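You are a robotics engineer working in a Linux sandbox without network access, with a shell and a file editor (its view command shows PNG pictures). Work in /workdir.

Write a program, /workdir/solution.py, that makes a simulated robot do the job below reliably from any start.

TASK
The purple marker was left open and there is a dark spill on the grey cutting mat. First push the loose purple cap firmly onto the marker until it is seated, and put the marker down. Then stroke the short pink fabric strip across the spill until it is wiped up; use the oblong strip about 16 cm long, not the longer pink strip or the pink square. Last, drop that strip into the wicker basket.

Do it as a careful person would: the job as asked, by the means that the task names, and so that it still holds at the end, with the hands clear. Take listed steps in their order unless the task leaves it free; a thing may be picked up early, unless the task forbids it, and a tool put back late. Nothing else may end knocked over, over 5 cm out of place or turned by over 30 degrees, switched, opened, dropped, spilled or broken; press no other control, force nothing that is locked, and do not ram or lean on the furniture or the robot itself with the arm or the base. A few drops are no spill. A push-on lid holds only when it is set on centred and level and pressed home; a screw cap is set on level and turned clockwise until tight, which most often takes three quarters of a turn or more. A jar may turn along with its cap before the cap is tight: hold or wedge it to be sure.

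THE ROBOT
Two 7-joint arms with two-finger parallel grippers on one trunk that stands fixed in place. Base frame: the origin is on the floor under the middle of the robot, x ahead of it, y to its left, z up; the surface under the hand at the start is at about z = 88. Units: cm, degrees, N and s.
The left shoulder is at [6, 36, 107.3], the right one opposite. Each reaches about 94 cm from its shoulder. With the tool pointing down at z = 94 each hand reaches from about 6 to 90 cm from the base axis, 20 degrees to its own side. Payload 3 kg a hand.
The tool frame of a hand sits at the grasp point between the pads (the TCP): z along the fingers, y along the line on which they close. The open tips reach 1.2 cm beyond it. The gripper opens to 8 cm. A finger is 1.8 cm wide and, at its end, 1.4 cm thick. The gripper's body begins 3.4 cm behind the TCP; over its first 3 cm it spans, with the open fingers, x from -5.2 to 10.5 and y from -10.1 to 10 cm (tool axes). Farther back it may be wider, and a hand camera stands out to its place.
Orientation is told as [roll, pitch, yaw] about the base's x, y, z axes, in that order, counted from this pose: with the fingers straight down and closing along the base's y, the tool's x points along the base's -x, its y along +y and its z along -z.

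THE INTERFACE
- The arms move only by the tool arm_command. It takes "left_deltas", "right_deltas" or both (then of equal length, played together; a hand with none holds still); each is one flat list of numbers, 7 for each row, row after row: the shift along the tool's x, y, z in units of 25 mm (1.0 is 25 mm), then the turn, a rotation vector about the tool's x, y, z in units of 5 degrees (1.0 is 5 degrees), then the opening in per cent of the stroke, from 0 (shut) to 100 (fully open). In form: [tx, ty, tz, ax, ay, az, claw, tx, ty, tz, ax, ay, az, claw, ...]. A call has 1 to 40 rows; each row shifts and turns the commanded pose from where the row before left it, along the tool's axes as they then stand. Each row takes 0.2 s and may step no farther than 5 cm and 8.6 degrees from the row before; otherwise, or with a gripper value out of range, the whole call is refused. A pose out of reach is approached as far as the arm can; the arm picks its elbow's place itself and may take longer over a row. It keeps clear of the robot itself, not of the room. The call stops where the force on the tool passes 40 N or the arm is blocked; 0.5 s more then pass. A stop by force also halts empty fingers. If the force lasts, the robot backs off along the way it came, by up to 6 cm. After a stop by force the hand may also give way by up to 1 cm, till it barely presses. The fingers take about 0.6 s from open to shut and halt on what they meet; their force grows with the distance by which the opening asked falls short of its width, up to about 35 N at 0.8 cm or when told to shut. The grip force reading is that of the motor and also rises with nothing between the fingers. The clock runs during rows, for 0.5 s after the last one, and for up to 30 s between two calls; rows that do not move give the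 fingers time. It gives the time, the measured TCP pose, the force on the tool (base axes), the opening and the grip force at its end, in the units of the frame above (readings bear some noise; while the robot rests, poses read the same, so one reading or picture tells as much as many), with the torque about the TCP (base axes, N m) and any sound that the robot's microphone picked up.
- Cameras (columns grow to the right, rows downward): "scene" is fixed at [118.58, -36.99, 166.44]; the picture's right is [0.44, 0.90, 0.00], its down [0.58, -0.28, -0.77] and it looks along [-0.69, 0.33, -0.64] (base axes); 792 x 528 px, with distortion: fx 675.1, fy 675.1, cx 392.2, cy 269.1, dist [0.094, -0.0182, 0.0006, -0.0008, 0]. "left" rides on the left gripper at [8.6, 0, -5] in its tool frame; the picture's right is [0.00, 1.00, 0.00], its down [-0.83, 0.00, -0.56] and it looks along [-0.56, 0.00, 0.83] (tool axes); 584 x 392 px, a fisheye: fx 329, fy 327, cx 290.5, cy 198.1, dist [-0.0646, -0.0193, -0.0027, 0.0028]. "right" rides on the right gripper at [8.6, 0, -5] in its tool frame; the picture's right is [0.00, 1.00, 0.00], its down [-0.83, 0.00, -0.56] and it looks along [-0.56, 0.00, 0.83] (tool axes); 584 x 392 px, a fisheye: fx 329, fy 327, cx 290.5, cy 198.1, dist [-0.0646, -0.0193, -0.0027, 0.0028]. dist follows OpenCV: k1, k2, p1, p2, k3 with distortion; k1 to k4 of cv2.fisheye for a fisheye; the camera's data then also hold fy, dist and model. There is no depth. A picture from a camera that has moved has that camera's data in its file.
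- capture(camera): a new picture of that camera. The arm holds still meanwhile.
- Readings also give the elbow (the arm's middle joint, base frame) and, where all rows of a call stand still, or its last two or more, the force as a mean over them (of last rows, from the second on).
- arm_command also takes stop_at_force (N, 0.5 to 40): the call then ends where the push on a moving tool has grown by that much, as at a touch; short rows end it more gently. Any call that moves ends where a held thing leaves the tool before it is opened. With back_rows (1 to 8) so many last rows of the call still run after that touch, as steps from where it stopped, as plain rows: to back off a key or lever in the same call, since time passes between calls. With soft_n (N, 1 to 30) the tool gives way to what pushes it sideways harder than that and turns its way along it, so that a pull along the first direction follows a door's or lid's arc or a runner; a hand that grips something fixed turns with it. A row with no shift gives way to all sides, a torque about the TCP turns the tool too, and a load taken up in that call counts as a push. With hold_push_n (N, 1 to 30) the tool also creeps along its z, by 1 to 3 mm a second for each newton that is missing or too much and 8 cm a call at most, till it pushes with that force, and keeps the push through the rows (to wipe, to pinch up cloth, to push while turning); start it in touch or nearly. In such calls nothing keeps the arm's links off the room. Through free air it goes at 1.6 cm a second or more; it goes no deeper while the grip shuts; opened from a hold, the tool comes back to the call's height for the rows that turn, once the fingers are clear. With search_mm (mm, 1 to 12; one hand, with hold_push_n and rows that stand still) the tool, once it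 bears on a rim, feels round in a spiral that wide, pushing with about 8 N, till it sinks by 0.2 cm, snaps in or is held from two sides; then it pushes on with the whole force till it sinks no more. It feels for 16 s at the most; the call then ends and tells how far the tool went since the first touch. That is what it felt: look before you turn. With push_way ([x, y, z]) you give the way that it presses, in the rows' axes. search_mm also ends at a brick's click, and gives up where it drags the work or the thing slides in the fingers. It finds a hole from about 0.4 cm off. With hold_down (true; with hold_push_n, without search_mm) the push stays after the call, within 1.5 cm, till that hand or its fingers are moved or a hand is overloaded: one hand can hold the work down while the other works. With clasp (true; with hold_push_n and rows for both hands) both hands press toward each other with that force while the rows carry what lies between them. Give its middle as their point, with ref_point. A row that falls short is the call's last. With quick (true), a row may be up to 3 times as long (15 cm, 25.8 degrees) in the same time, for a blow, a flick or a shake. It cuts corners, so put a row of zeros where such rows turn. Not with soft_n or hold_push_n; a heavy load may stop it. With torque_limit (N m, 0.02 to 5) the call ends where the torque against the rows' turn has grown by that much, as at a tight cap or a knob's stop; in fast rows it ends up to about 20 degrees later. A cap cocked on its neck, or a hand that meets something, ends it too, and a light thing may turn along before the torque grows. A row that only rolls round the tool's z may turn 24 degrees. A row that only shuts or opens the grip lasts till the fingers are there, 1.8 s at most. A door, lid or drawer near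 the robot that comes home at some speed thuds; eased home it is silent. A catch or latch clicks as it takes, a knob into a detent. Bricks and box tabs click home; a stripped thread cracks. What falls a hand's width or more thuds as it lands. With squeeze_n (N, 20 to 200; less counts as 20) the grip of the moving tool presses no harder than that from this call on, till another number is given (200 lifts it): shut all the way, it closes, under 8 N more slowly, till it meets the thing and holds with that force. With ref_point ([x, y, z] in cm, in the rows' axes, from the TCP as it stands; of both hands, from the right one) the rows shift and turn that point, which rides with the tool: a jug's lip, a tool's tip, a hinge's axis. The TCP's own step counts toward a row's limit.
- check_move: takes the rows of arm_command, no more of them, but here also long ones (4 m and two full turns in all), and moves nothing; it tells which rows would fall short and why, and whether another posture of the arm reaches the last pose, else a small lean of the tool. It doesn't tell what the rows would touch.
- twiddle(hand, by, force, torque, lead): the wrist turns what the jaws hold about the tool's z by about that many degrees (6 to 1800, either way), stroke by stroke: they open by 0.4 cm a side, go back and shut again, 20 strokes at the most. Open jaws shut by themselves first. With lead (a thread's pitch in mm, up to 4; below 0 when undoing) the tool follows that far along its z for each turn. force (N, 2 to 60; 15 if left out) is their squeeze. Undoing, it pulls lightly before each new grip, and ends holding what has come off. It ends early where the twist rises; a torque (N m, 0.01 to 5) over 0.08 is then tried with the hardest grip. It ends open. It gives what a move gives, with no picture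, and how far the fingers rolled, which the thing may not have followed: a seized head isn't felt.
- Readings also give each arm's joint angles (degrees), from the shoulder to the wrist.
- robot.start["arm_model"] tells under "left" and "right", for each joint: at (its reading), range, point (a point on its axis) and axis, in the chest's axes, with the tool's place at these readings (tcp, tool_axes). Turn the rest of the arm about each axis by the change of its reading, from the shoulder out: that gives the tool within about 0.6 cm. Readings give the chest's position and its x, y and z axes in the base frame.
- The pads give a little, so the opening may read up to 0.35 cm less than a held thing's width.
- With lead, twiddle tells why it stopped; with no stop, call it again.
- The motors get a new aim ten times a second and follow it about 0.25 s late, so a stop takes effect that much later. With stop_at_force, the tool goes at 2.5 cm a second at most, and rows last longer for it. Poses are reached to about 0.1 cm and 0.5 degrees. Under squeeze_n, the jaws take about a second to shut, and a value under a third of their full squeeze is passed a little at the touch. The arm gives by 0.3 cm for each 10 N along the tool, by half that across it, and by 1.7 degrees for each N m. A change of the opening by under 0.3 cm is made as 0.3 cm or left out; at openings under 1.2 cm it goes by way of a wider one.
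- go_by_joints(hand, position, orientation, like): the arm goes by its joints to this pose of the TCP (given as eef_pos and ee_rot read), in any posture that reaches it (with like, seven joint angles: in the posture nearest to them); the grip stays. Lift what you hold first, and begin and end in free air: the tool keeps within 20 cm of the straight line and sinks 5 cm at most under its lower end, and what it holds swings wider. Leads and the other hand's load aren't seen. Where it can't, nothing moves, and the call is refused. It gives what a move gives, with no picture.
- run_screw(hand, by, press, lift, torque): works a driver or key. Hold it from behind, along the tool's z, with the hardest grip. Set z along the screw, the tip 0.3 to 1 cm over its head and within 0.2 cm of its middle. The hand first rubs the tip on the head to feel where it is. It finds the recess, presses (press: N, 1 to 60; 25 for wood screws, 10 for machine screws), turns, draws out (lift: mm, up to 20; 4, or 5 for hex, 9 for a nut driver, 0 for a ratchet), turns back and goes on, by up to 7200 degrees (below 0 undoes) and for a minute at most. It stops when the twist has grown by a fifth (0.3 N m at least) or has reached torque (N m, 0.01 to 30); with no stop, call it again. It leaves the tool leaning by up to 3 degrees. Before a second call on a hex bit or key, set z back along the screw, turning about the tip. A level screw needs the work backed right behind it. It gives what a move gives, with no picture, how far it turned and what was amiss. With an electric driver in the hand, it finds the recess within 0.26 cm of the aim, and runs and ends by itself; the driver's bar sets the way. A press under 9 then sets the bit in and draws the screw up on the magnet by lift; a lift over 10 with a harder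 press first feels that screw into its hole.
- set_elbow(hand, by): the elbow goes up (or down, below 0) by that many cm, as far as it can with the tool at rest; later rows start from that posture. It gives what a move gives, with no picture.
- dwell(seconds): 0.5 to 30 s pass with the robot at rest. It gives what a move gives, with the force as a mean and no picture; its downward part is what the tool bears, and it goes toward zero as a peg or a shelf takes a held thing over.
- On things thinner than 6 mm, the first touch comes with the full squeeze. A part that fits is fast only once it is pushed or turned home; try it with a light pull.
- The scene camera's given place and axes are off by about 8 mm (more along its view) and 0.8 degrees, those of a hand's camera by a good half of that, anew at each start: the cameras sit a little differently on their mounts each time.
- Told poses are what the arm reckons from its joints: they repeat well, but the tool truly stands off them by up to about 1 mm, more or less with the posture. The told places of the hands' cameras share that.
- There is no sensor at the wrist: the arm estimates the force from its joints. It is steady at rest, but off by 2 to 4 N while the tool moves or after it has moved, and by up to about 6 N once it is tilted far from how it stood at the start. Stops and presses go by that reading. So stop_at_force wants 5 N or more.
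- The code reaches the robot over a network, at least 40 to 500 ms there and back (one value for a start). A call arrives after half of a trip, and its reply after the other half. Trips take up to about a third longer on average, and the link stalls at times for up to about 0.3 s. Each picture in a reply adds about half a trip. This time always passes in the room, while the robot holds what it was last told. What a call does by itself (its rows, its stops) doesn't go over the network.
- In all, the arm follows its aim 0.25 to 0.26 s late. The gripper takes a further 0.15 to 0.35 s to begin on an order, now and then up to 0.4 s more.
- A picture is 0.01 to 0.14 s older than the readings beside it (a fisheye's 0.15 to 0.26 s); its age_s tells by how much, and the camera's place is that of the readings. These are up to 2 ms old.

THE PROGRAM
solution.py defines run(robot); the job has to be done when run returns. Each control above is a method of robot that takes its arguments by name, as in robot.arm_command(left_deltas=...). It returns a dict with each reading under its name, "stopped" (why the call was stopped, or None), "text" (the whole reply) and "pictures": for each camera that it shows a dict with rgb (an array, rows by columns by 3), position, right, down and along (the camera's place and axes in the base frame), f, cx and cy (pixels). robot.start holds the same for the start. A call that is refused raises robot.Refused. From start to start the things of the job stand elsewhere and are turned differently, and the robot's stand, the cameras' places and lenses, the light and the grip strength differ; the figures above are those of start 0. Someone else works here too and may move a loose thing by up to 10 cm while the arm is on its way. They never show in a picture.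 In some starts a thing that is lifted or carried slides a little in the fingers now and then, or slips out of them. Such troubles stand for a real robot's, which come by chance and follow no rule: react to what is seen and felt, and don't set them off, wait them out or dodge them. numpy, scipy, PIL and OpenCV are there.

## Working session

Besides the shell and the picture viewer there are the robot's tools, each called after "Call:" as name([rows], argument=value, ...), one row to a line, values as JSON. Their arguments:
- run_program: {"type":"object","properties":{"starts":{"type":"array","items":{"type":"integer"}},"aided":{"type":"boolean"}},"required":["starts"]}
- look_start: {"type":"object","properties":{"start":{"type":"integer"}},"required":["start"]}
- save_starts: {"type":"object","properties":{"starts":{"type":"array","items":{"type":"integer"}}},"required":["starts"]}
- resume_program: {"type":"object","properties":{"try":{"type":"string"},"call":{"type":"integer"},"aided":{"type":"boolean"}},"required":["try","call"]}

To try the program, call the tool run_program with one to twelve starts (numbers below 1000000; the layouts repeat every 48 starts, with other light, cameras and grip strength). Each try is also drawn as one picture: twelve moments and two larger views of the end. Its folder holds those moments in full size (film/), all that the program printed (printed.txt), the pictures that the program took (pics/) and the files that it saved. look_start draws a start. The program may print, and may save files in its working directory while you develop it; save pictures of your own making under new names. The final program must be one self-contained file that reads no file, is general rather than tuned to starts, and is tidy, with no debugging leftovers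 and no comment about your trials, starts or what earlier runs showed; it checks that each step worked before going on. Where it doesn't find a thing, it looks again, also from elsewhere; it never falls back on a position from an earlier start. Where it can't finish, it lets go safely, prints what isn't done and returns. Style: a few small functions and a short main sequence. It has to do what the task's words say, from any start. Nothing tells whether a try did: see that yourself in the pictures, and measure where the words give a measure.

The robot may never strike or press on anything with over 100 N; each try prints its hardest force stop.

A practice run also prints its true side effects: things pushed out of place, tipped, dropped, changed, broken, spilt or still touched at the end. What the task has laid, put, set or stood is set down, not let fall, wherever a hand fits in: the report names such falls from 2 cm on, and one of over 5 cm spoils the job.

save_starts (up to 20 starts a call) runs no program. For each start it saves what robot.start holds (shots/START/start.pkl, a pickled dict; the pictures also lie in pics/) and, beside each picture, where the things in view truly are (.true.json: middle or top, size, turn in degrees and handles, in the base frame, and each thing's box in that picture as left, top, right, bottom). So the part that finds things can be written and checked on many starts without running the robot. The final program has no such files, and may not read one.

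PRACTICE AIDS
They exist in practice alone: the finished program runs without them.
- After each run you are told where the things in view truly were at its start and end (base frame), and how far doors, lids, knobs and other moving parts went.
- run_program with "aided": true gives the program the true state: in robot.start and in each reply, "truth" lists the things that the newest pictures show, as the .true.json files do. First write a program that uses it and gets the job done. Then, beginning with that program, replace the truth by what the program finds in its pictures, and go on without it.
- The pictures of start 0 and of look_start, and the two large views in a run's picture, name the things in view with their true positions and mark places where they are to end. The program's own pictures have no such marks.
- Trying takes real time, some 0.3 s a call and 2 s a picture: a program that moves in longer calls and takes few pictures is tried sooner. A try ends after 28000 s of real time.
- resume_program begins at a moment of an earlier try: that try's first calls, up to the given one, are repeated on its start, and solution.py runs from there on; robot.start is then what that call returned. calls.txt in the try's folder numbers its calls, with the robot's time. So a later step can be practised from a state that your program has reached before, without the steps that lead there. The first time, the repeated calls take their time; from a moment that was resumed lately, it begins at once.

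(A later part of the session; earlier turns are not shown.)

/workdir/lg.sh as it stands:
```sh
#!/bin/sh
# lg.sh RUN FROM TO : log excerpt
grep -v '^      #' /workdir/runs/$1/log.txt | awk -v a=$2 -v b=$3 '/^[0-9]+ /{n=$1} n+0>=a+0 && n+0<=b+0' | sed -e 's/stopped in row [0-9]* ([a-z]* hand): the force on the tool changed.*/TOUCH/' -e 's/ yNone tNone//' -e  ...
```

Call:
run_program(starts=[14,15,16,17,18,19], aided=true)

```text
start 14: the program ran to its end; ended at 149 s after 75 calls; force stops 0; side effects: none; picture: runs/019_start14/film.png
truly, at the start (base frame, cm): purple fabric marker middle [40.0, 15.0, 88.5], turned -83.0 degrees; short pink fabric strip middle [76.5, 22.3, 88.3], its own corners [[73.1, 30.1, 88.3], [73.7, 14.1, 88.3], [80.0, 14.4, 88.3], [79.4, 30.5, 88.3]], 100% lying open; wicker basket middle [47.7, -26.3, 93.5], turned 0.0 degrees; thread tension dial middle [75.5, -23.5, 112.3], turned to 90.0 degrees (shut 0.0, open 180.0); thread take-up lever middle [77.1, -27.1, 114.1], slid to 0.0 (shut -0.1, open 4.0); start and stop key middle [76.0, -22.9, 105.5], slid to -0.0 (shut 0.0, open 0.3); backstitch key middle [76.3, -25.2, 105.5], slid to -0.0 (shut 0.0, open 0.3); blue star square middle [57.4, -7.1, 88.0], its own corners [[50.7, -2.6, 88.0], [53.0, -13.8, 88.0], [64.1, -11.6, 88.0], [61.8, -0.4, 88.0]], 100% lying open; red dotted scrap middle [52.8, -25.3, 88.9], its own corners [[48.4, -25.3, 88.9], [54.2, -29.3, 88.9], [57.1, -25.3, 88.9], [51.4, -21.2, 88.9]], 100% lying open; green dotted scrap middle [42.7, -26.2, 88.8], its own corners [[40.5, -29.9, 88.8], [46.9, -27.0, 88.9], [44.9, -22.4, 88.8], [38.5, -25.4, 88.8]], 100% lying open; pink flower square middle [58.6, -21.1, 88.0], its own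 corners [[52.9, -15.3, 88.0], [52.9, -26.7, 88.0], [64.2, -26.8, 88.0], [64.3, -15.4, 88.0]], 100% lying open; purple marker cap middle [34.4, 24.4, 89.8], turned -83.0 degrees; needle bar middle [80.4, -24.0, 102.9], slid to 0.0 (shut 0.0, open 3.0); bobbin cover middle [73.8, -24.7, 95.5], slid to 0.0 (shut 0.0, open 3.4); sewing speed slider middle [77.5, -39.8, 112.6], slid to 0.0 (shut 0.0, open 4.4)
truly, at the end (base frame, cm): purple fabric marker middle [37.8, 14.3, 88.6], turned -83.0 degrees; short pink fabric strip middle [47.0, -23.3, 89.4], its own corners [[42.5, -21.4, 88.8], [46.2, -27.1, 88.9], [46.5, -26.1, 89.2], [47.2, -17.4, 89.2]], 50% lying open; wicker basket middle [47.7, -26.3, 93.5], turned 0.0 degrees; thread tension dial middle [75.5, -23.5, 112.3], turned to 90.0 degrees (shut 0.0, open 180.0); thread take-up lever middle [77.1, -27.1, 114.1], slid to 0.0 (shut -0.1, open 4.0); start and stop key middle [76.0, -22.9, 105.5], slid to -0.0 (shut 0.0, open 0.3); backstitch key middle [76.3, -25.2, 105.5], slid to -0.0 (shut 0.0, open 0.3); red dotted scrap middle [52.8, -25.3, 88.9], its own corners [[48.4, -25.2, 88.9], [54.1, -29.3, 88.9], [57.1, -25.3, 88.9], [51.4, -21.2, 88.9]], 100% lying open; green dotted scrap middle [42.7, -26.2, 88.8], its own corners [[40.6, -29.9, 88.8], [46.9, -27.0, 88.9], [44.9, -22.4, 88.8], [38.5, -25.4, 88.8]], 100% lying open; sewing speed slider middle [77.5, -39.8, 112.6], slid to 0.0 (shut 0.0, open 4.4); pink flower square middle [58.6, -21.1, 88.0], its own corners [[52.9, -15.3, 88.0], [52.9, -26.7, 88.0], [64.2, -26.8, 88.0], [64.3, -15.4, 88.0]], 100% lying open; bobbin cover middle [73.8, -24.7, 95.5], slid to 0.0 (shut 0.0, open 3.4); needle bar middle [80.4, -24.0, 102.9], slid to 0.0 (shut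 0.0, open 3.0); bobbin middle [75.8, -24.5, 94.7], turned -83.0 degrees; feed dog switch middle [73.5, -35.3, 92.8], slid to 0.0 (shut 0.0, open 2.0); blue star square middle [57.4, -7.1, 88.0], its own corners [[50.7, -2.6, 88.0], [53.0, -13.8, 88.0], [64.1, -11.6, 88.0], [61.8, -0.4, 88.0]], 100% lying open
truly, parts that move: thread tension dial turns from 0 (shut) to 180 (open) degrees: 90 at the start, 90 to 90 on the way, 90 at the end; thread take-up lever slides from -1 (shut) to 40 (open) mm: 0 at the start, 0 to 0 on the way, 0 at the end; start and stop key slides from 0 (shut) to 3 (open) mm: -0 at the start, -0 to -0 on the way, -0 at the end; backstitch key slides from 0 (shut) to 3 (open) mm: -0 at the start, -0 to -0 on the way, -0 at the end; needle bar slides from 0 (shut) to 30 (open) mm: 0 at the start, 0 to 0 on the way, 0 at the end; bobbin cover slides from 0 (shut) to 34 (open) mm: 0 at the start, 0 to 0 on the way, 0 at the end; sewing speed slider slides from 0 (shut) to 44 (open) mm: 0 at the start, 0 to 0 on the way, 0 at the end; feed dog switch slides from 0 (shut) to 20 (open) mm: 0 at the start, 0 to 0 on the way, 0 at the end
[75 t149] Done.

start 15: the program ran to its end; ended at 235 s after 154 calls; force stops 0; side effects: none; picture: runs/019_start15/film.png
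truly, at the start (base frame, cm): purple fabric marker middle [40.7, 10.2, 88.5], turned -87.0 degrees; short pink fabric strip middle [77.6, 15.5, 88.3], its own corners [[74.6, 23.5, 88.3], [74.3, 7.5, 88.3], [80.6, 7.5, 88.3], [80.9, 23.5, 88.3]], 100% lying open; wicker basket middle [40.7, -24.2, 93.5], turned -68.0 degrees; thread tension dial middle [74.0, -30.2, 112.3], turned to 90.0 degrees (shut 0.0, open 180.0); blue star square middle [56.9, -12.8, 88.0], its own corners [[50.4, -7.9, 88.0], [52.1, -19.2, 88.0], [63.4, -17.6, 88.0], [61.7, -6.3, 88.0]], 100% lying open; start and stop key middle [74.6, -29.5, 105.5], slid to -0.0 (shut 0.0, open 0.3); green dotted scrap middle [38.8, -19.5, 88.8], its own corners [[34.4, -19.0, 88.8], [39.6, -23.7, 88.8], [43.1, -20.1, 88.9], [37.9, -15.3, 88.8]], 100% lying open; backstitch key middle [74.8, -31.9, 105.5], slid to -0.0 (shut 0.0, open 0.3); purple marker cap middle [35.7, 20.0, 89.8], turned -86.0 degrees; bobbin middle [69.7, -17.4, 88.6], turned -86.0 degrees; pink flower square middle [57.3, -26.8, 88.0], its own corners [[51.9, -20.7, 88.0], [51.3, -32.1, 88.0], [62.6, -32.9, 88.0], [63.3, -21.5, 88.0]], 100% lying open; red dotted scrap middle [43.4, -28.4, 88.8], its own corners [[41.7, -24.4, 88.8], [40.2, -31.3, 88.8], [45.1, -32.4, 88.8], [46.6, -25.6, 88.9]], 100% lying open; needle bar middle [78.9, -30.9, 102.9], slid to 0.0 (shut 0.0, open 3.0); bobbin cover middle [72.3, -31.3, 95.5], slid to 0.0 (shut 0.0, open 3.4); bobbin middle [73.9, -18.3, 88.6], turned -86.0 degrees; presser bar middle [80.6, -30.7, 102.3], slid to 0.8 (shut 0.0, open 0.8)
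truly, at the end (base frame, cm): purple fabric marker middle [37.7, 11.0, 88.6], turned -87.0 degrees; short pink fabric strip middle [41.5, -23.5, 89.4], its own corners [[40.0, -19.6, 89.1], [36.8, -22.6, 88.8], [39.9, -23.6, 89.4], [46.2, -20.6, 89.0]], 45% lying open; wicker basket middle [40.7, -24.2, 93.5], turned -68.0 degrees; green dotted scrap middle [38.7, -19.5, 88.8], its own corners [[34.4, -19.0, 88.8], [39.6, -23.7, 88.9], [43.0, -20.0, 88.9], [37.8, -15.3, 88.8]], 100% lying open; red dotted scrap middle [43.4, -28.5, 88.8], its own corners [[41.7, -24.5, 88.8], [40.3, -31.4, 88.8], [45.1, -32.5, 88.8], [46.6, -25.7, 88.9]], 100% lying open; thread tension dial middle [74.0, -30.2, 112.3], turned to 90.0 degrees (shut 0.0, open 180.0); pink flower square middle [57.3, -26.8, 88.0], its own corners [[51.9, -20.7, 88.0], [51.3, -32.1, 88.0], [62.6, -32.9, 88.0], [63.3, -21.5, 88.0]], 100% lying open; blue star square middle [56.9, -12.8, 88.0], its own corners [[50.4, -7.9, 88.0], [52.1, -19.2, 88.0], [63.4, -17.6, 88.0], [61.7, -6.3, 88.0]], 100% lying open; bobbin cover middle [72.3, -31.3, 95.5], slid to 0.0 (shut 0.0, open 3.4); blue and cream quilt unit middle [70.1, 59.8, 88.3], its own corners [[56.2, 64.5, 88.3], [57.0, 53.5, 88.3], [83.5, 55.3, 88.3], [82.8, 66.1, 88.3]], 100% lying open; clear quilting ruler middle [66.9, 66.2, 88.5], turned -86.0 degrees; needle bar middle [78.9, -30.9, 102.9], slid to 0.0 (shut 0.0, open 3.0); bobbin middle [74.3, -31.2, 94.7], turned -86.0 degrees; bobbin middle [69.7, -17.4, 88.6], turned -86.0 degrees
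truly, parts that move: thread tension dial turns from 0 (shut) to 180 (open) degrees: 90 at the start, 90 to 90 on the way, 90 at the end; start and stop key slides from 0 (shut) to 3 (open) mm: -0 at the start, -0 to -0 on the way, -0 at the end; backstitch key slides from 0 (shut) to 3 (open) mm: -0 at the start, -0 to -0 on the way, -0 at the end; needle bar slides from 0 (shut) to 30 (open) mm: 0 at the start, 0 to 0 on the way, 0 at the end; bobbin cover slides from 0 (shut) to 34 (open) mm: 0 at the start, 0 to 0 on the way, 0 at the end; presser bar slides from 0 (shut) to 8 (open) mm: 8 at the start, 8 to 8 on the way, 8 at the end; sewing speed slider slides from 0 (shut) to 44 (open) mm: 0 at the start, 0 to 0 on the way, 0 at the end; stitch length dial turns from 0 (shut) to 180 (open) degrees: 60 at the start, 60 to 60 on the way, 60 at the end
[48 t78] Trying to wipe up the spill: the pinch caught no cloth.
[59 t90] Trying to wipe up the spill: the pinch caught no cloth.
[89 t152] Trying to drop the strip into the basket: the strip is no longer under the fingers.
[97 t161] Trying to drop the strip into the basket: the strip is no longer under the fingers.
[105 t171] Trying to drop the strip into the basket: the strip is no longer under the fingers.
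[113 t181] Trying to drop the strip into the basket: the strip is no longer under the fingers.
[121 t190] Trying to drop the strip into the basket: the strip is no longer under the fingers.
[129 t200] Trying to drop the strip into the basket: the strip is no longer under the fingers.
[137 t209] Trying to drop the strip into the basket: the strip is no longer under the fingers.
[154 t235] Done.

start 16: the program ran to its end; ended at 196 s after 76 calls; force stops 0; side effects: none; picture: runs/019_start16/film.png
truly, at the start (base frame, cm): purple fabric marker middle [45.0, 1.8, 88.5], turned -89.0 degrees; short pink fabric strip middle [82.0, 5.5, 88.3], its own corners [[79.4, 13.6, 88.3], [78.4, -2.3, 88.3], [84.7, -2.7, 88.3], [85.7, 13.4, 88.3]], 100% lying open; wicker basket middle [48.4, -55.4, 93.5], turned 68.0 degrees; thread tension dial middle [76.5, -40.0, 112.3], turned to 90.0 degrees (shut 0.0, open 180.0); thread take-up lever middle [77.7, -43.7, 114.1], slid to 0.0 (shut -0.1, open 4.0); start and stop key middle [77.1, -39.4, 105.5], slid to -0.0 (shut 0.0, open 0.3); backstitch key middle [77.1, -41.8, 105.5], slid to -0.0 (shut 0.0, open 0.3); sewing speed slider middle [76.8, -56.4, 112.6], slid to 0.0 (shut 0.0, open 4.4); needle bar middle [81.2, -41.0, 102.9], slid to 0.0 (shut 0.0, open 3.0); pink flower square middle [59.9, -35.9, 88.0], its own corners [[54.8, -29.6, 88.0], [53.6, -40.9, 88.0], [64.9, -42.2, 88.0], [66.1, -30.8, 88.0]], 100% lying open; bobbin cover middle [74.7, -41.0, 95.5], slid to 0.0 (shut 0.0, open 3.4); purple marker cap middle [40.4, 11.8, 89.8], turned -89.0 degrees; blue star square middle [60.1, -21.9, 88.0], its own corners [[53.8, -16.7, 88.0], [55.0, -28.1, 88.0], [66.4, -27.0, 88.0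], [65.2, -15.6, 88.0]], 100% lying open; presser bar middle [82.9, -40.9, 102.3], slid to 0.8 (shut 0.0, open 0.8); bobbin middle [76.6, -41.0, 94.7], turned -89.0 degrees; red dotted scrap middle [49.4, -50.3, 88.8], its own corners [[47.8, -54.3, 88.8], [53.7, -50.5, 88.8], [51.0, -46.3, 88.8], [45.2, -50.1, 88.8]], 100% lying open
truly, at the end (base frame, cm): purple fabric marker middle [42.7, 1.4, 88.6], turned -88.0 degrees; short pink fabric strip middle [50.0, -53.7, 89.5], its own corners [[45.5, -51.3, 91.4], [49.0, -59.3, 88.8], [52.2, -56.5, 89.3], [49.0, -47.8, 88.9]], 54% lying open; wicker basket middle [48.4, -55.4, 93.5], turned 68.0 degrees; sewing speed slider middle [76.8, -56.4, 112.6], slid to 0.0 (shut 0.0, open 4.4); thread take-up lever middle [77.7, -43.7, 114.1], slid to 0.0 (shut -0.1, open 4.0); red dotted scrap middle [49.4, -50.3, 88.8], its own corners [[47.8, -54.3, 88.8], [53.7, -50.5, 88.8], [51.0, -46.3, 88.8], [45.2, -50.1, 88.8]], 100% lying open; green dotted scrap middle [46.5, -59.9, 88.8], its own corners [[49.2, -63.4, 88.8], [48.8, -56.4, 88.8], [43.8, -56.5, 88.8], [44.2, -63.5, 88.8]], 100% lying open; thread tension dial middle [76.5, -40.0, 112.3], turned to 90.0 degrees (shut 0.0, open 180.0); stitch length dial middle [75.2, -68.4, 103.0], turned to 60.0 degrees (shut 0.0, open 180.0); backstitch key middle [77.1, -41.8, 105.5], slid to -0.0 (shut 0.0, open 0.3); bobbin winder shaft middle [81.8, -67.9, 117.4], turned to 0.0 degrees (shut 0.0, open 360.0); start and stop key middle [77.1, -39.4, 105.5], slid to -0.0 (shut 0.0, open 0.3); thread spool middle [85.0, -60.3, 119.8], turned -89.0 degrees; bobbin winder lever middle [81.9, -70.8, 118.0], slid to 0.0 (shut 0.0, open 1.2); feed dog switch middle [73.3, -51.6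, 92.8], slid to 0.0 (shut 0.0, open 2.0); bobbin cover middle [74.7, -41.0, 95.5], slid to 0.0 (shut 0.0, open 3.4)
truly, parts that move: thread tension dial turns from 0 (shut) to 180 (open) degrees: 90 at the start, 90 to 90 on the way, 90 at the end; thread take-up lever slides from -1 (shut) to 40 (open) mm: 0 at the start, 0 to 0 on the way, 0 at the end; start and stop key slides from 0 (shut) to 3 (open) mm: -0 at the start, -0 to -0 on the way, -0 at the end; backstitch key slides from 0 (shut) to 3 (open) mm: -0 at the start, -0 to -0 on the way, -0 at the end; sewing speed slider slides from 0 (shut) to 44 (open) mm: 0 at the start, 0 to 0 on the way, 0 at the end; needle bar slides from 0 (shut) to 30 (open) mm: 0 at the start, 0 to 0 on the way, 0 at the end; bobbin cover slides from 0 (shut) to 34 (open) mm: 0 at the start, 0 to 0 on the way, 0 at the end; presser bar slides from 0 (shut) to 8 (open) mm: 8 at the start, 8 to 8 on the way, 8 at the end
[76 t195] Done.

start 17: the program ran to its end; ended at 156 s after 76 calls; force stops 0; side effects: none; picture: runs/019_start17/film.png
truly, at the start (base frame, cm): purple fabric marker middle [39.6, 13.7, 88.5], turned -88.0 degrees; short pink fabric strip middle [76.6, 17.8, 88.3], its own corners [[73.8, 25.9, 88.3], [73.1, 10.0, 88.3], [79.4, 9.7, 88.3], [80.2, 25.7, 88.3]], 100% lying open; wicker basket middle [31.6, -17.7, 93.5], turned 81.0 degrees; thread tension dial middle [71.6, -27.7, 112.3], turned to 90.0 degrees (shut 0.0, open 180.0); thread take-up lever middle [72.9, -31.4, 114.1], slid to 0.0 (shut -0.1, open 4.0); start and stop key middle [72.2, -27.1, 105.5], slid to -0.0 (shut 0.0, open 0.3); blue star square middle [55.0, -9.8, 88.0], its own corners [[48.7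, -4.8, 88.0], [50.0, -16.1, 88.0], [61.3, -14.8, 88.0], [60.0, -3.5, 88.0]], 100% lying open; backstitch key middle [72.3, -29.5, 105.5], slid to -0.0 (shut 0.0, open 0.3); bobbin middle [67.7, -14.8, 88.6], turned -88.0 degrees; pink flower square middle [55.0, -23.8, 88.0], its own corners [[49.8, -17.6, 88.0], [48.8, -28.9, 88.0], [60.1, -30.0, 88.0], [61.2, -18.7, 88.0]], 100% lying open; bobbin cover middle [69.8, -28.8, 95.5], slid to 0.0 (shut 0.0, open 3.4); presser bar middle [78.1, -28.5, 102.3], slid to 0.8 (shut 0.0, open 0.8); red dotted scrap middle [31.4, -12.6, 88.8], its own corners [[30.8, -16.9, 88.8], [35.6, -11.8, 88.8], [32.1, -8.3, 88.8], [27.2, -13.3, 88.8]], 100% lying open; bobbin middle [71.9, -15.9, 88.6], turned -88.0 degrees; bobbin middle [71.8, -28.7, 94.7], turned -88.0 degrees; presser foot middle [77.6, -28.5, 97.3], slid to -0.0 (shut 0.0, open 0.4)
truly, at the end (base frame, cm): purple fabric marker middle [37.0, 13.6, 88.6], turned -89.0 degrees; short pink fabric strip middle [32.2, -19.3, 89.5], its own corners [[28.5, -21.4, 88.9], [34.4, -14.8, 88.8], [31.5, -15.2, 88.9], [33.7, -24.9, 88.9]], 44% lying open; wicker basket middle [31.6, -17.7, 93.5], turned 81.0 degrees; green dotted scrap middle [30.7, -22.7, 88.8], its own corners [[34.1, -25.4, 88.8], [32.2, -18.6, 88.8], [27.4, -19.9, 88.8], [29.3, -26.7, 88.8]], 100% lying open; red dotted scrap middle [31.4, -12.6, 88.8], its own corners [[30.7, -16.8, 88.8], [35.6, -11.9, 88.8], [32.1, -8.3, 88.8], [27.2, -13.3, 88.8]], 100% lying open; pink flower square middle [55.0, -23.8, 88.0], its own corners [[49.8, -17.6, 88.0], [48.8, -28.9, 88.0], [60.1, -30.0, 88.0], [61.2, -18.7, 88.0]], 100% lying open; blue star square middle [55.0, -9.8, 88.0], its own corners [[48.7,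 -4.8, 88.0], [50.0, -16.1, 88.0], [61.3, -14.8, 88.0], [60.0, -3.5, 88.0]], 100% lying open; thread tension dial middle [71.6, -27.7, 112.3], turned to 90.0 degrees (shut 0.0, open 180.0); blue and cream quilt unit middle [70.5, 62.3, 88.3], its own corners [[56.8, 67.4, 88.3], [57.2, 56.5, 88.3], [83.8, 57.4, 88.3], [83.4, 68.2, 88.3]], 100% lying open; clear quilting ruler middle [67.6, 68.9, 88.5], turned -88.0 degrees
truly, parts that move: thread tension dial turns from 0 (shut) to 180 (open) degrees: 90 at the start, 90 to 90 on the way, 90 at the end; thread take-up lever slides from -1 (shut) to 40 (open) mm: 0 at the start, 0 to 0 on the way, 0 at the end; start and stop key slides from 0 (shut) to 3 (open) mm: -0 at the start, -0 to -0 on the way, -0 at the end; backstitch key slides from 0 (shut) to 3 (open) mm: -0 at the start, -0 to -0 on the way, -0 at the end; bobbin cover slides from 0 (shut) to 34 (open) mm: 0 at the start, 0 to 0 on the way, 0 at the end; presser bar slides from 0 (shut) to 8 (open) mm: 8 at the start, 8 to 8 on the way, 8 at the end; presser foot slides from 0 (shut) to 4 (open) mm: -0 at the start, -0 to -0 on the way, -0 at the end; sewing speed slider slides from 0 (shut) to 44 (open) mm: 0 at the start, 0 to 0 on the way, 0 at the end
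[76 t156] Done.

start 18: the program ran to its end; ended at 199 s after 99 calls; force stops 0; side effects: none; picture: runs/019_start18/film.png
truly, at the start (base frame, cm): purple fabric marker middle [42.1, 6.0, 88.5], turned -84.0 degrees; short pink fabric strip middle [78.8, 12.6, 88.3], its own corners [[75.5, 20.5, 88.3], [75.8, 4.5, 88.3], [82.1, 4.6, 88.3], [81.9, 20.7, 88.3]], 100% lying open; wicker basket middle [53.6, -25.0, 93.5], turned 92.0 degrees; thread tension dial middle [76.9, -33.2, 112.3], turned to 90.0 degrees (shut 0.0, open 180.0); thread take-up lever middle [78.4, -36.8, 114.1], slid to 0.0 (shut -0.1, open 4.0); start and stop key middle [77.4, -32.6, 105.5], slid to -0.0 (shut 0.0, open 0.3); backstitch key middle [77.7, -34.9, 105.5], slid to -0.0 (shut 0.0, open 0.3); needle bar middle [81.7, -33.8, 102.9], slid to 0.0 (shut 0.0, open 3.0); bobbin cover middle [75.2, -34.4, 95.5], slid to 0.0 (shut 0.0, open 3.4); red dotted scrap middle [52.4, -20.0, 88.9], its own corners [[52.6, -24.3, 88.9], [56.4, -18.4, 88.9], [52.2, -15.6, 88.9], [48.4, -21.5, 88.8]], 100% lying open; sewing speed slider middle [78.6, -49.5, 112.6], slid to 0.0 (shut 0.0, open 4.4); green dotted scrap middle [53.7, -30.0, 88.9], its own corners [[57.6, -32.0, 88.9], [54.4, -25.8, 88.9], [49.9, -28.0, 88.8], [53.1, -34.2, 88.9]], 100% lying open; presser bar middle [83.4, -33.6, 102.3], slid to 0.8 (shut 0.0, open 0.8); pink flower square middle [60.0, -30.4, 88.0], its own corners [[54.5, -24.6, 88.0], [54.2, -35.9, 88.0], [65.6, -36.3, 88.0], [65.8, -24.9, 88.0]], 100% lying open; blue star square middle [59.1, -16.5, 88.0], its own corners [[52.5, -11.9, 88.0], [54.6, -23.0, 88.0], [65.8, -21.0, 88.0], [63.7, -9.8, 88.0]], 100% lying open; bobbin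 middle [77.2, -34.2, 94.7], turned -84.0 degrees
truly, at the end (base frame, cm): purple fabric marker middle [37.2, 5.5, 88.6], turned -85.0 degrees; short pink fabric strip middle [53.0, -25.0, 89.4], its own corners [[49.8, -23.7, 88.9], [48.4, -23.3, 88.8], [49.1, -26.3, 88.8], [54.0, -24.7, 88.9]], 40% lying open; wicker basket middle [53.6, -25.0, 93.5], turned 92.0 degrees; start and stop key middle [77.4, -32.6, 105.5], slid to -0.0 (shut 0.0, open 0.3); backstitch key middle [77.7, -34.9, 105.5], slid to -0.0 (shut 0.0, open 0.3); green dotted scrap middle [53.7, -30.0, 88.9], its own corners [[57.6, -32.0, 88.9], [54.2, -25.8, 88.9], [49.8, -28.1, 88.8], [53.1, -34.3, 88.9]], 100% lying open; red dotted scrap middle [52.4, -20.0, 88.9], its own corners [[52.6, -24.3, 88.9], [56.4, -18.4, 88.9], [52.2, -15.6, 88.9], [48.4, -21.5, 88.8]], 100% lying open; pink flower square middle [60.0, -30.4, 88.0], its own corners [[54.5, -24.6, 88.0], [54.2, -35.9, 88.0], [65.6, -36.3, 88.0], [65.8, -24.9, 88.0]], 100% lying open; blue star square middle [59.1, -16.5, 88.0], its own corners [[52.5, -11.9, 88.0], [54.6, -23.0, 88.0], [65.8, -21.0, 88.0], [63.7, -9.8, 88.0]], 100% lying open; bobbin cover middle [75.2, -34.4, 95.5], slid to 0.0 (shut 0.0, open 3.4); bobbin middle [77.2, -34.2, 94.7], turned -84.0 degrees; bobbin middle [72.1, -20.6, 88.6], turned -84.0 degrees; presser foot middle [82.9, -33.6, 97.3], slid to -0.0 (shut 0.0, open 0.4); bobbin middle [76.4, -21.4, 88.6], turned -84.0 degrees; clear quilting ruler middle [66.3, 62.9, 88.5], turned -84.0 degrees; blue and cream quilt unit middle [69.7, 56.5, 88.3], its own corners [[55.7, 60.7, 88.3], [56.9, 49.8, 88.3], [83.3, 52.5, 88.3], [82.2, 63.3, 88.3]], 100% lying open
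truly, parts that move: thread tension dial turns from 0 (shut) to 180 (open) degrees: 90 at the start, 90 to 90 on the way, 90 at the end; thread take-up lever slides from -1 (shut) to 40 (open) mm: 0 at the start, 0 to 0 on the way, 0 at the end; start and stop key slides from 0 (shut) to 3 (open) mm: -0 at the start, -0 to -0 on the way, -0 at the end; backstitch key slides from 0 (shut) to 3 (open) mm: -0 at the start, -0 to -0 on the way, -0 at the end; needle bar slides from 0 (shut) to 30 (open) mm: 0 at the start, 0 to 0 on the way, 0 at the end; bobbin cover slides from 0 (shut) to 34 (open) mm: 0 at the start, 0 to 0 on the way, 0 at the end; sewing speed slider slides from 0 (shut) to 44 (open) mm: 0 at the start, 0 to 0 on the way, 0 at the end; presser bar slides from 0 (shut) to 8 (open) mm: 8 at the start, 8 to 8 on the way, 8 at the end
[66 t143] Trying to drop the strip into the basket: the strip is no longer under the fingers.
[74 t155] Trying to drop the strip into the basket: the strip is no longer under the fingers.
[82 t166] Trying to drop the strip into the basket: the strip is no longer under the fingers.
[99 t198] Done.

start 19: the program ran to its end; ended at 173 s after 90 calls; force stops 0; side effects: none; picture: runs/019_start19/film.png
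truly, at the start (base frame, cm): purple fabric marker middle [39.4, 9.7, 88.5], turned -86.0 degrees; short pink fabric strip middle [76.2, 15.0, 88.3], its own corners [[73.2, 23.0, 88.3], [72.9, 7.0, 88.3], [79.2, 7.0, 88.3], [79.5, 23.1, 88.3]], 100% lying open; wicker basket middle [41.2, -37.4, 93.5], turned -109.0 degrees; start and stop key middle [73.3, -30.0, 105.5], slid to -0.0 (shut 0.0, open 0.3); backstitch key middle [73.5, -32.4, 105.5], slid to -0.0 (shut 0.0, open 0.3); purple marker cap middle [34.3, 19.4, 89.8], turned -86.0 degrees; needle bar middle [77.6, -31.4, 102.9], slid to 0.0 (shut 0.0, open 3.0); blue star square middle [55.6, -13.3, 88.0], its own corners [[49.1, -8.5, 88.0], [50.8, -19.7, 88.0], [62.1, -18.1, 88.0], [60.3, -6.9, 88.0]], 100% lying open; presser bar middle [79.3, -31.2, 102.3], slid to 0.8 (shut 0.0, open 0.8); bobbin cover middle [71.0, -31.8, 95.5], slid to 0.0 (shut 0.0, open 3.4); sewing speed slider middle [73.9, -47.0, 112.6], slid to 0.0 (shut 0.0, open 4.4); pink flower square middle [56.0, -27.3, 88.0], its own corners [[50.6, -21.2, 88.0], [50.0, -32.6, 88.0], [61.3, -33.4, 88.0], [62.0, -22.0, 88.0]], 100% lying open; bobbin middle [68.4, -17.9, 88.6], turned -86.0 degrees; bobbin middle [73.0, -31.6, 94.7], turned -86.0 degrees; presser foot middle [78.7, -31.3, 97.3], slid to -0.0 (shut 0.0, open 0.4)
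truly, at the end (base frame, cm): purple fabric marker middle [30.0, 12.6, 88.6], turned -88.0 degrees; short pink fabric strip middle [39.8, -37.1, 89.8], its own corners [[35.6, -40.9, 91.0], [38.5, -39.6, 89.0], [43.9, -38.5, 88.9], [36.1, -36.6, 88.9]], 38% lying open; wicker basket middle [41.2, -37.4, 93.5], turned -109.0 degrees; green dotted scrap middle [42.9, -32.6, 88.9], its own corners [[40.0, -29.4, 88.8], [40.8, -36.4, 88.9], [45.8, -35.9, 88.9], [45.0, -28.9, 88.9]], 100% lying open; red dotted scrap middle [40.5, -42.5, 88.8], its own corners [[41.9, -38.4, 88.8], [36.3, -42.6, 88.8], [39.2, -46.6, 88.8], [44.8, -42.4, 88.9]], 100% lying open; pink flower square middle [56.0, -27.3, 88.0], its own corners [[50.6, -21.2, 88.0], [50.0, -32.6, 88.0], [61.3, -33.4, 88.0], [62.0, -22.0, 88.0]], 100% lying open; bobbin cover middle [71.0, -31.8, 95.5], slid to 0.0 (shut 0.0, open 3.4); feed dog switch middle [70.2, -42.4, 92.8], slid to 0.0 (shut 0.0, open 2.0); blue and cream quilt unit middle [68.6, 59.3, 88.3], its own corners [[54.7, 63.9, 88.3], [55.6, 53.0, 88.3], [82.1, 54.8, 88.3], [81.3, 65.6, 88.3]], 100% lying open; needle bar middle [77.6, -31.4, 102.9], slid to 0.0 (shut 0.0, open 3.0); clear quilting ruler middle [65.5, 65.7, 88.5], turned -86.0 degrees; bobbin middle [73.0, -31.6, 94.7], turned -86.0 degrees; blue star square middle [55.6, -13.3, 88.0], its own corners [[49.1, -8.5, 88.0], [50.8, -19.7, 88.0], [62.1, -18.1, 88.0], [60.3, -6.9, 88.0]], 100% lying open; thread spool middle [82.3, -50.6, 119.8], turned -86.0 degrees; sewing machine middle [79.7, -44.7, 105.7], turned -86.0 degrees
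truly, parts that move: start and stop key slides from 0 (shut) to 3 (open) mm: -0 at the start, -0 to -0 on the way, -0 at the end; backstitch key slides from 0 (shut) to 3 (open) mm: -0 at the start, -0 to -0 on the way, -0 at the end; needle bar slides from 0 (shut) to 30 (open) mm: 0 at the start, 0 to 0 on the way, 0 at the end; presser bar slides from 0 (shut) to 8 (open) mm: 8 at the start, 8 to 8 on the way, 8 at the end; bobbin cover slides from 0 (shut) to 34 (open) mm: 0 at the start, 0 to 0 on the way, 0 at the end; sewing speed slider slides from 0 (shut) to 44 (open) mm: 0 at the start, 0 to 0 on the way, 0 at the end; presser foot slides from 0 (shut) to 4 (open) mm: -0 at the start, -0 to -0 on the way, -0 at the end; feed dog switch slides from 0 (shut) to 20 (open) mm: 0 at the start, 0 to 0 on the way, 0 at the end
[23 t30] Trying to cap the marker and put it down: a held thing slipped out of the fingers.
[90 t173] Done.
```

```bash
cd /workdir && ./lg.sh 019_start15 41 70 200 | grep -v "TRUE\|travel\|capture"; grep -o 'strip \[[^ ]*' runs/019_start15/log.txt | uniq | tr '\n' ' '; echo; ./lg.sh 019_start15 84 89 200 | grep -v TRUE;  ./lg.sh 019_start18 61 66 200 | grep -v TRUE
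```

```text
      -> see_strip ([77.74,15.34,88.3] [0.01,1.0,0.0] [16.37,6.57] 104.19) 0.0s
43 t71.4 L wipe_spill>take_strip rows 4 {'stop_at_force': 8} [77.67,15.39,90.07] [0.1,-13.3,-0.5] F [-1.0,-3.3,3.5] gap 3.99 3.0 gf 0.1 
      -> see_used_strip ([77.47,15.36,88.3] [0.01,1.0,0.0] [16.0,6.52] 91.22) 0.0s
45 t73.3 L wipe_spill>take_strip>grip rows 6 {'hold_push_n': 5, 'hold_down': True} [77.78,15.39,89.84] [-0.1,-12.9,-0.5] F [-1.9,-3.5,2.1] gap 3.99 3.0 gf 0.0 
46 t75.5 L wipe_spill>take_strip>grip rows 6 {'hold_push_n': 5, 'hold_down': True} [77.77,15.4,89.74] [-0.1,-12.9,-0.5] F [-2.9,-3.6,4.5] gap 0.0 3.0 gf 18.7 
47 t76.6 L wipe_spill>take_strip>grip rows 1  [77.81,15.43,89.74] [0.0,-12.9,-0.5] F [-2.5,-4.0,4.9] gap 3.96 3.0 gf 0.1 
48 t77.8 L wipe_spill>take_strip>rise rows 3  [77.79,15.43,96.33] [-0.1,-12.8,-0.5] F [-1.7,-3.0,1.6] gap 3.99 3.0 gf 0.1 
!! Trying to wipe up the spill: the pinch caught no cloth.
      -> see_used_strip ([77.54,16.59,88.3] [0.01,1.0,0.0] [15.96,6.37] 98.23) 0.0s
      -> see_used_strip ([77.67,16.56,88.3] [0.0,1.0,0.0] [16.24,6.51] 102.35) 0.0s
54 t83.8 L wipe_spill>take_strip rows 4 {'stop_at_force': 8} [77.65,16.53,90.11] [0.4,-13.1,-0.6] F [-0.2,-2.5,2.8] gap 3.99 3.0 gf 0.0 
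      -> see_used_strip ([77.47,16.6,88.3] [0.0,1.0,0.0] [16.02,6.48] 90.93) 0.0s
56 t85.7 L wipe_spill>take_strip>grip rows 6 {'hold_push_n': 5, 'hold_down': True} [77.73,16.52,89.87] [0.4,-13.2,-0.1] F [-1.5,-2.3,2.3] gap 3.99 3.0 gf 0.1 
57 t87.8 L wipe_spill>take_strip>grip rows 6 {'hold_push_n': 5, 'hold_down': True} [77.73,16.52,89.74] [0.3,-13.2,-0.1] F [-1.3,-1.8,5.6] gap 0.0 3.0 gf 18.6 
58 t89.2 L wipe_spill>take_strip>grip rows 1  [77.73,16.56,89.75] [0.2,-13.2,0.0] F [-1.2,-1.1,5.7] gap 3.99 3.0 gf 0.0 
59 t90.4 L wipe_spill>take_strip>rise rows 3  [77.76,16.51,96.46] [0.3,-13.1,0.0] F [-0.9,-0.5,1.5] gap 3.99 3.0 gf 0.0 
!! Trying to wipe up the spill: the pinch caught no cloth.
      -> see_used_strip ([77.57,14.55,88.3] [0.0,1.0,0.0] [16.02,6.37] 98.01) 0.0s
      -> see_used_strip ([77.7,14.57,88.3] [-0.0,1.0,0.0] [16.35,6.53] 103.08) 0.0s
65 t96.4 L wipe_spill>take_strip rows 4 {'stop_at_force': 8} [77.72,14.6,90.17] [-0.1,-13.0,0.1] F [0.0,-2.4,1.9] gap 3.99 3.0 gf 0.0 
      -> see_used_strip ([77.25,14.52,88.3] [-0.0,1.0,0.0] [15.75,6.38] 89.33) 0.0s
67 t98.3 L wipe_spill>take_strip>grip rows 6 {'hold_push_n': 5, 'hold_down': True} [77.86,14.57,89.76] [0.0,-13.0,0.1] F [-0.4,-2.3,3.4] gap 3.99 3.0 gf 0.1 
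68 t104.9 L wipe_spill>take_strip>grip rows 6 {'hold_push_n': 5, 'hold_down': True} [77.9,14.59,89.76] [0.0,-13.2,0.1] F [-0.8,-1.8,5.1] gap 0.2 3.0 gf 6.0 
69 t105.6 L wipe_spill>stroke>rise rows 1  [77.82,14.6,90.66] [0.0,-13.1,0.1] F [-0.3,-1.8,0.1] gap 0.2 3.0 gf 5.4 
70 t108.6 L wipe_spill>stroke rows 12  [63.8,20.07,90.32] [0.2,-12.9,0.0] F [-1.7,-1.6,2.2] gap 0.2 3.0 gf 6.2 
strip [77.6,15.5,88.3] strip [77.6,16.7,88.3] strip [77.6,14.7,88.3] strip [64.5,14.6,88.9] strip [64.6,14.7,88.7] strip [39.9,-23.5,119.0] strip [41.5,-23.5,89.4] 
84 capture right drop_strip>take_strip>approach
      -> see_used_strip ([64.91,14.22,88.3] [-0.86,0.51,0.0] [8.8,8.3] 57.79) 0.0s
85 t147.2 R drop_strip>take_strip>approach>travel rows 8  [64.9,14.27,96.52] [-0.3,-13.0,59.3] F [-2.2,1.7,1.6] gap 3.99 4.03 gf 0.0 
86 capture right drop_strip>take_strip>approach
      -> see_used_strip ([64.59,14.87,88.3] [0.57,0.82,0.0] [9.54,8.25] 56.86) 0.0s
87 t150.5 R drop_strip>take_strip rows 13 {'stop_at_force': 8} [64.54,14.85,90.17] [0.4,-12.6,-34.9] F [-0.5,1.4,0.6] gap 3.99 4.03 gf 0.1 
88 capture right drop_strip>take_strip
      -> see_used_strip None 0.0s
89 t151.8 R drop_strip>take_strip>rise rows 3  [64.55,14.87,96.4] [0.3,-12.6,-34.6] F [-1.7,1.0,0.0] gap 3.99 4.03 gf 0.0 
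!! Trying to drop the strip into the basket: the strip is no longer under the fingers.
61 capture right drop_strip>take_strip>approach
      -> see_used_strip ([65.45,12.24,88.3] [0.46,0.89,0.0] [8.74,8.44] 56.46) 0.0s
62 t136.8 R drop_strip>take_strip>approach>travel rows 4  [65.47,12.21,96.5] [0.0,-12.9,-27.2] F [0.5,2.7,0.4] gap 4.02 4.06 gf 0.1 
63 capture right drop_strip>take_strip>approach
      -> see_used_strip ([65.84,12.09,88.3] [-0.92,0.4,0.0] [9.27,8.46] 59.33) 0.0s
64 t141.4 R drop_strip>take_strip rows 13 {'stop_at_force': 8} [65.87,12.06,90.24] [-0.3,-13.2,66.5] F [0.2,0.0,1.0] gap 4.02 4.06 gf 0.0 
65 capture right drop_strip>take_strip
      -> see_used_strip None 0.0s
66 t143.2 R drop_strip>take_strip>rise rows 3  [65.87,12.08,96.44] [-0.3,-13.1,66.5] F [0.8,-1.1,-0.2] gap 4.02 4.06 gf 0.1 
!! Trying to drop the strip into the basket: the strip is no longer under the fingers.
```

```bash
cd /workdir && for s in 14 15 16 17 18 19; do echo "$s: $(grep TRUE runs/019_start$s/log.txt | grep -o 'mk [^ ]* y[-0-9.]*' | uniq | head -8 | tr '\n' ' ')"; done; ./lg.sh 019_start19 0 33 170 | grep -v "TRUE\|capture\|shift\|see_cap\|see_spill\|see_strip"; ./lg.sh 019_start18 0 0 170 | grep see_marker;  ls runs/019_start15/pics | grep png | tr '\n' ' '
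```

```text
14: mk [40.0,15.0,88.5] y-83.0 mk [52.1,10.2,102.1] y-10.0 mk [37.8,14.3,88.6] y-83.0 
15: mk [40.7,10.2,88.5] y-87.0 mk [52.0,10.1,102.0] y-10.0 mk [37.7,11.0,88.6] y-87.0 
16: mk [45.0,1.8,88.5] y-89.0 mk [52.0,10.2,102.2] y-10.0 mk [42.7,1.4,88.6] y-88.0 
17: mk [39.6,13.7,88.5] y-88.0 mk [52.0,10.1,102.2] y-10.0 mk [37.0,13.6,88.6] y-89.0 
18: mk [42.1,6.0,88.5] y-84.0 mk [52.1,10.2,102.2] y-10.0 mk [37.2,5.5,88.6] y-85.0 
19: mk [39.4,9.7,88.5] y-86.0 mk [44.3,10.2,88.7] y-58.0 mk [52.1,10.2,102.3] y-10.0 mk [30.0,12.6,88.6] y-88.0 
      -> see_marker None 0.0s
      -> see_marker None 0.0s
      -> see_marker ([34.84,12.72,88.55] [1.0,0.04,0.0]) 0.0s
      -> see_basket ([40.4,-37.2,99.0] [0.31,0.95,0.0]) 0.2s
1 t2.7 L take_cap>approach>travel rows 8  [29.38,23.2,102.97] [0.1,0.0,0.0] F [-0.1,-2.0,-0.1] gap 3.02 8.0 gf 0.0 
3 t4.0 L take_cap>approach>travel rows 3  [34.12,19.27,103.01] [0.1,0.2,0.0] F [0.1,-1.7,-0.5] gap 3.02 8.0 gf 0.0 
5 t5.1 L take_cap>approach>travel rows 2  [34.39,19.33,96.54] [-0.3,-0.1,0.0] F [1.0,0.4,0.3] gap 3.02 8.0 gf 0.2 
7 t6.0 L take_cap>pick>travel rows 1  [34.1,19.35,96.57] [0.0,0.2,0.0] F [1.0,0.1,0.8] gap 3.02 8.0 gf 0.2 
8 t8.8 L take_cap>pick rows 3 {'stop_at_force': 8} [34.12,19.36,90.89] [0.1,-0.3,0.0] F [1.2,-0.5,0.1] gap 3.02 8.0 gf 0.1 
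9 t10.0 L take_cap>pick>grip rows 1  [34.13,19.35,90.88] [0.1,-0.3,0.0] F [0.7,-0.8,-0.3] gap 1.2 8.0 gf 21.0 
10 t10.9 L take_cap>pick>rise rows 2  [34.12,19.39,96.51] [0.1,-0.2,0.1] F [0.4,-0.2,-1.4] gap 1.2 8.0 gf 21.0 
11 t13.4 L take_marker>stand_by>travel rows 9  [34.81,54.08,96.49] [0.1,-0.3,0.0] F [0.3,-1.2,-0.8] gap 1.2 8.0 gf 21.1 
12 t15.4 R take_marker>find_basket>search>look_down_on>travel rows 7  [40.36,-37.14,121.0] [0.3,20.2,0.3] F [-0.1,-0.9,1.2] gap 1.2 8.0 gf 0.0 
      -> see_basket ([40.8,-37.2,99.0] [0.33,0.95,0.0]) 0.2s
14 t19.2 R take_marker>approach>travel rows 14  [35.08,12.63,102.67] [-0.2,0.0,1.8] F [1.1,-1.6,-1.9] gap 1.2 3.0 gf 0.0 
      -> see_marker ([39.44,9.71,88.55] [1.0,0.07,0.0]) 0.0s
16 t20.9 R take_marker>approach>travel rows 5  [39.46,9.72,96.63] [-0.1,-0.2,3.7] F [0.3,-1.3,0.1] gap 1.2 3.0 gf 0.1 
      -> see_marker ([39.42,9.69,88.55] [1.0,0.05,0.0]) 0.0s
18 t21.8 R take_marker>pick>travel rows 1  [39.4,9.62,96.47] [0.2,0.1,3.2] F [0.1,-1.8,-0.1] gap 1.2 3.0 gf 0.1 
19 t25.2 R take_marker>pick rows 4 {'stop_at_force': 8} [39.46,9.69,89.37] [-0.1,-0.2,3.2] F [-0.1,-1.1,0.6] gap 1.2 3.0 gf 0.1 
20 t26.4 R take_marker>pick>grip rows 1  [39.48,9.67,89.36] [-0.1,-0.2,3.2] F [-0.5,-0.9,1.0] gap 1.2 0.92 gf 20.8 
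21 t27.5 R take_marker>pick>rise rows 3  [39.49,9.63,96.52] [-0.1,-0.2,3.2] F [1.3,-1.1,-0.4] gap 1.2 0.92 gf 21.4 
22 t28.2 L push_cap_on>line_up>stand_by>travel rows 1  [34.89,54.04,96.57] [0.0,0.4,0.0] F [-1.1,-0.8,0.2] gap 1.2 0.92 gf 20.7 
23 t30.3 R push_cap_on>line_up>travel rows 12  [46.14,9.92,103.03] [3.9,-13.4,38.2] F [-0.5,-2.8,-0.4] gap 1.2 0.0 gf 15.9 heard: thud; stopped in row 8 (right hand): the
!! Trying to cap the marker and put it down: a held thing slipped out of the fingers.
24 t31.0 L take_marker>stand_by>travel rows 1  [34.86,53.97,96.52] [0.0,0.4,0.0] F [0.4,-1.4,0.0] gap 1.2 0.0 gf 21.6 
25 t34.2 R take_marker>find_basket>search>look_down_on>travel rows 13  [40.75,-37.12,121.04] [0.4,19.9,-0.1] F [-0.1,-2.0,-0.5] gap 1.2 0.0 gf 16.3 
      -> see_basket ([40.4,-37.6,99.0] [0.34,0.94,0.0]) 0.2s
27 t38.4 R take_marker>approach>travel rows 13  [39.3,9.43,102.68] [-0.3,0.3,3.4] F [0.4,-3.2,-0.3] gap 1.2 3.0 gf 0.1 
      -> see_marker ([44.36,10.25,88.55] [0.86,0.51,0.0]) 0.0s
29 t40.6 R take_marker>approach>travel rows 7  [44.37,10.26,96.53] [-0.2,0.0,30.5] F [0.4,-1.3,1.3] gap 1.2 3.0 gf 0.0 
      -> see_marker ([44.45,10.2,88.55] [0.86,0.51,0.0]) 0.0s
31 t42.3 R take_marker>pick>travel rows 1  [44.37,10.23,96.44] [-0.2,0.0,30.5] F [-0.1,-0.7,0.1] gap 1.2 3.0 gf 0.1 
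32 t45.7 R take_marker>pick rows 4 {'stop_at_force': 8} [44.46,10.27,89.52] [0.1,-0.3,30.9] F [-1.4,-3.0,6.0] gap 1.2 3.0 gf 0.1 
33 t47.2 R take_marker>pick>grip rows 1  [44.45,10.27,89.47] [0.5,-0.2,30.8] F [0.5,-1.0,3.3] gap 1.2 0.94 gf 21.2 
      -> see_marker ([42.12,5.95,88.55] [1.0,0.09,0.0]) 0.0s
000_left.png 000_right.png 000_scene.png 004_left.png 006_left.png 015_right.png 017_right.png 019_right.png 031_left.png 047_right.png 051_left.png 053_left.png 056_left.png 064_left.png 066_left.png 069_left.png 077_left.png 079_left.png 082_left.png 099_left.png 101_left.png 105_right.png 107_right.png 109_right.png 114_right.png 116_right.png 118_right.png 123_right.png 125_right.png 127_right.png 132_right.png 134_right.png 136_right.png 141_right.png 143_right.png 145_right.png 150_right.png 152_right.png 154_right.png 159_right.png 161_right.png 163_right.png 167_right.png 170_right.png 172_right.png 178_right.png 183_right.png 
```

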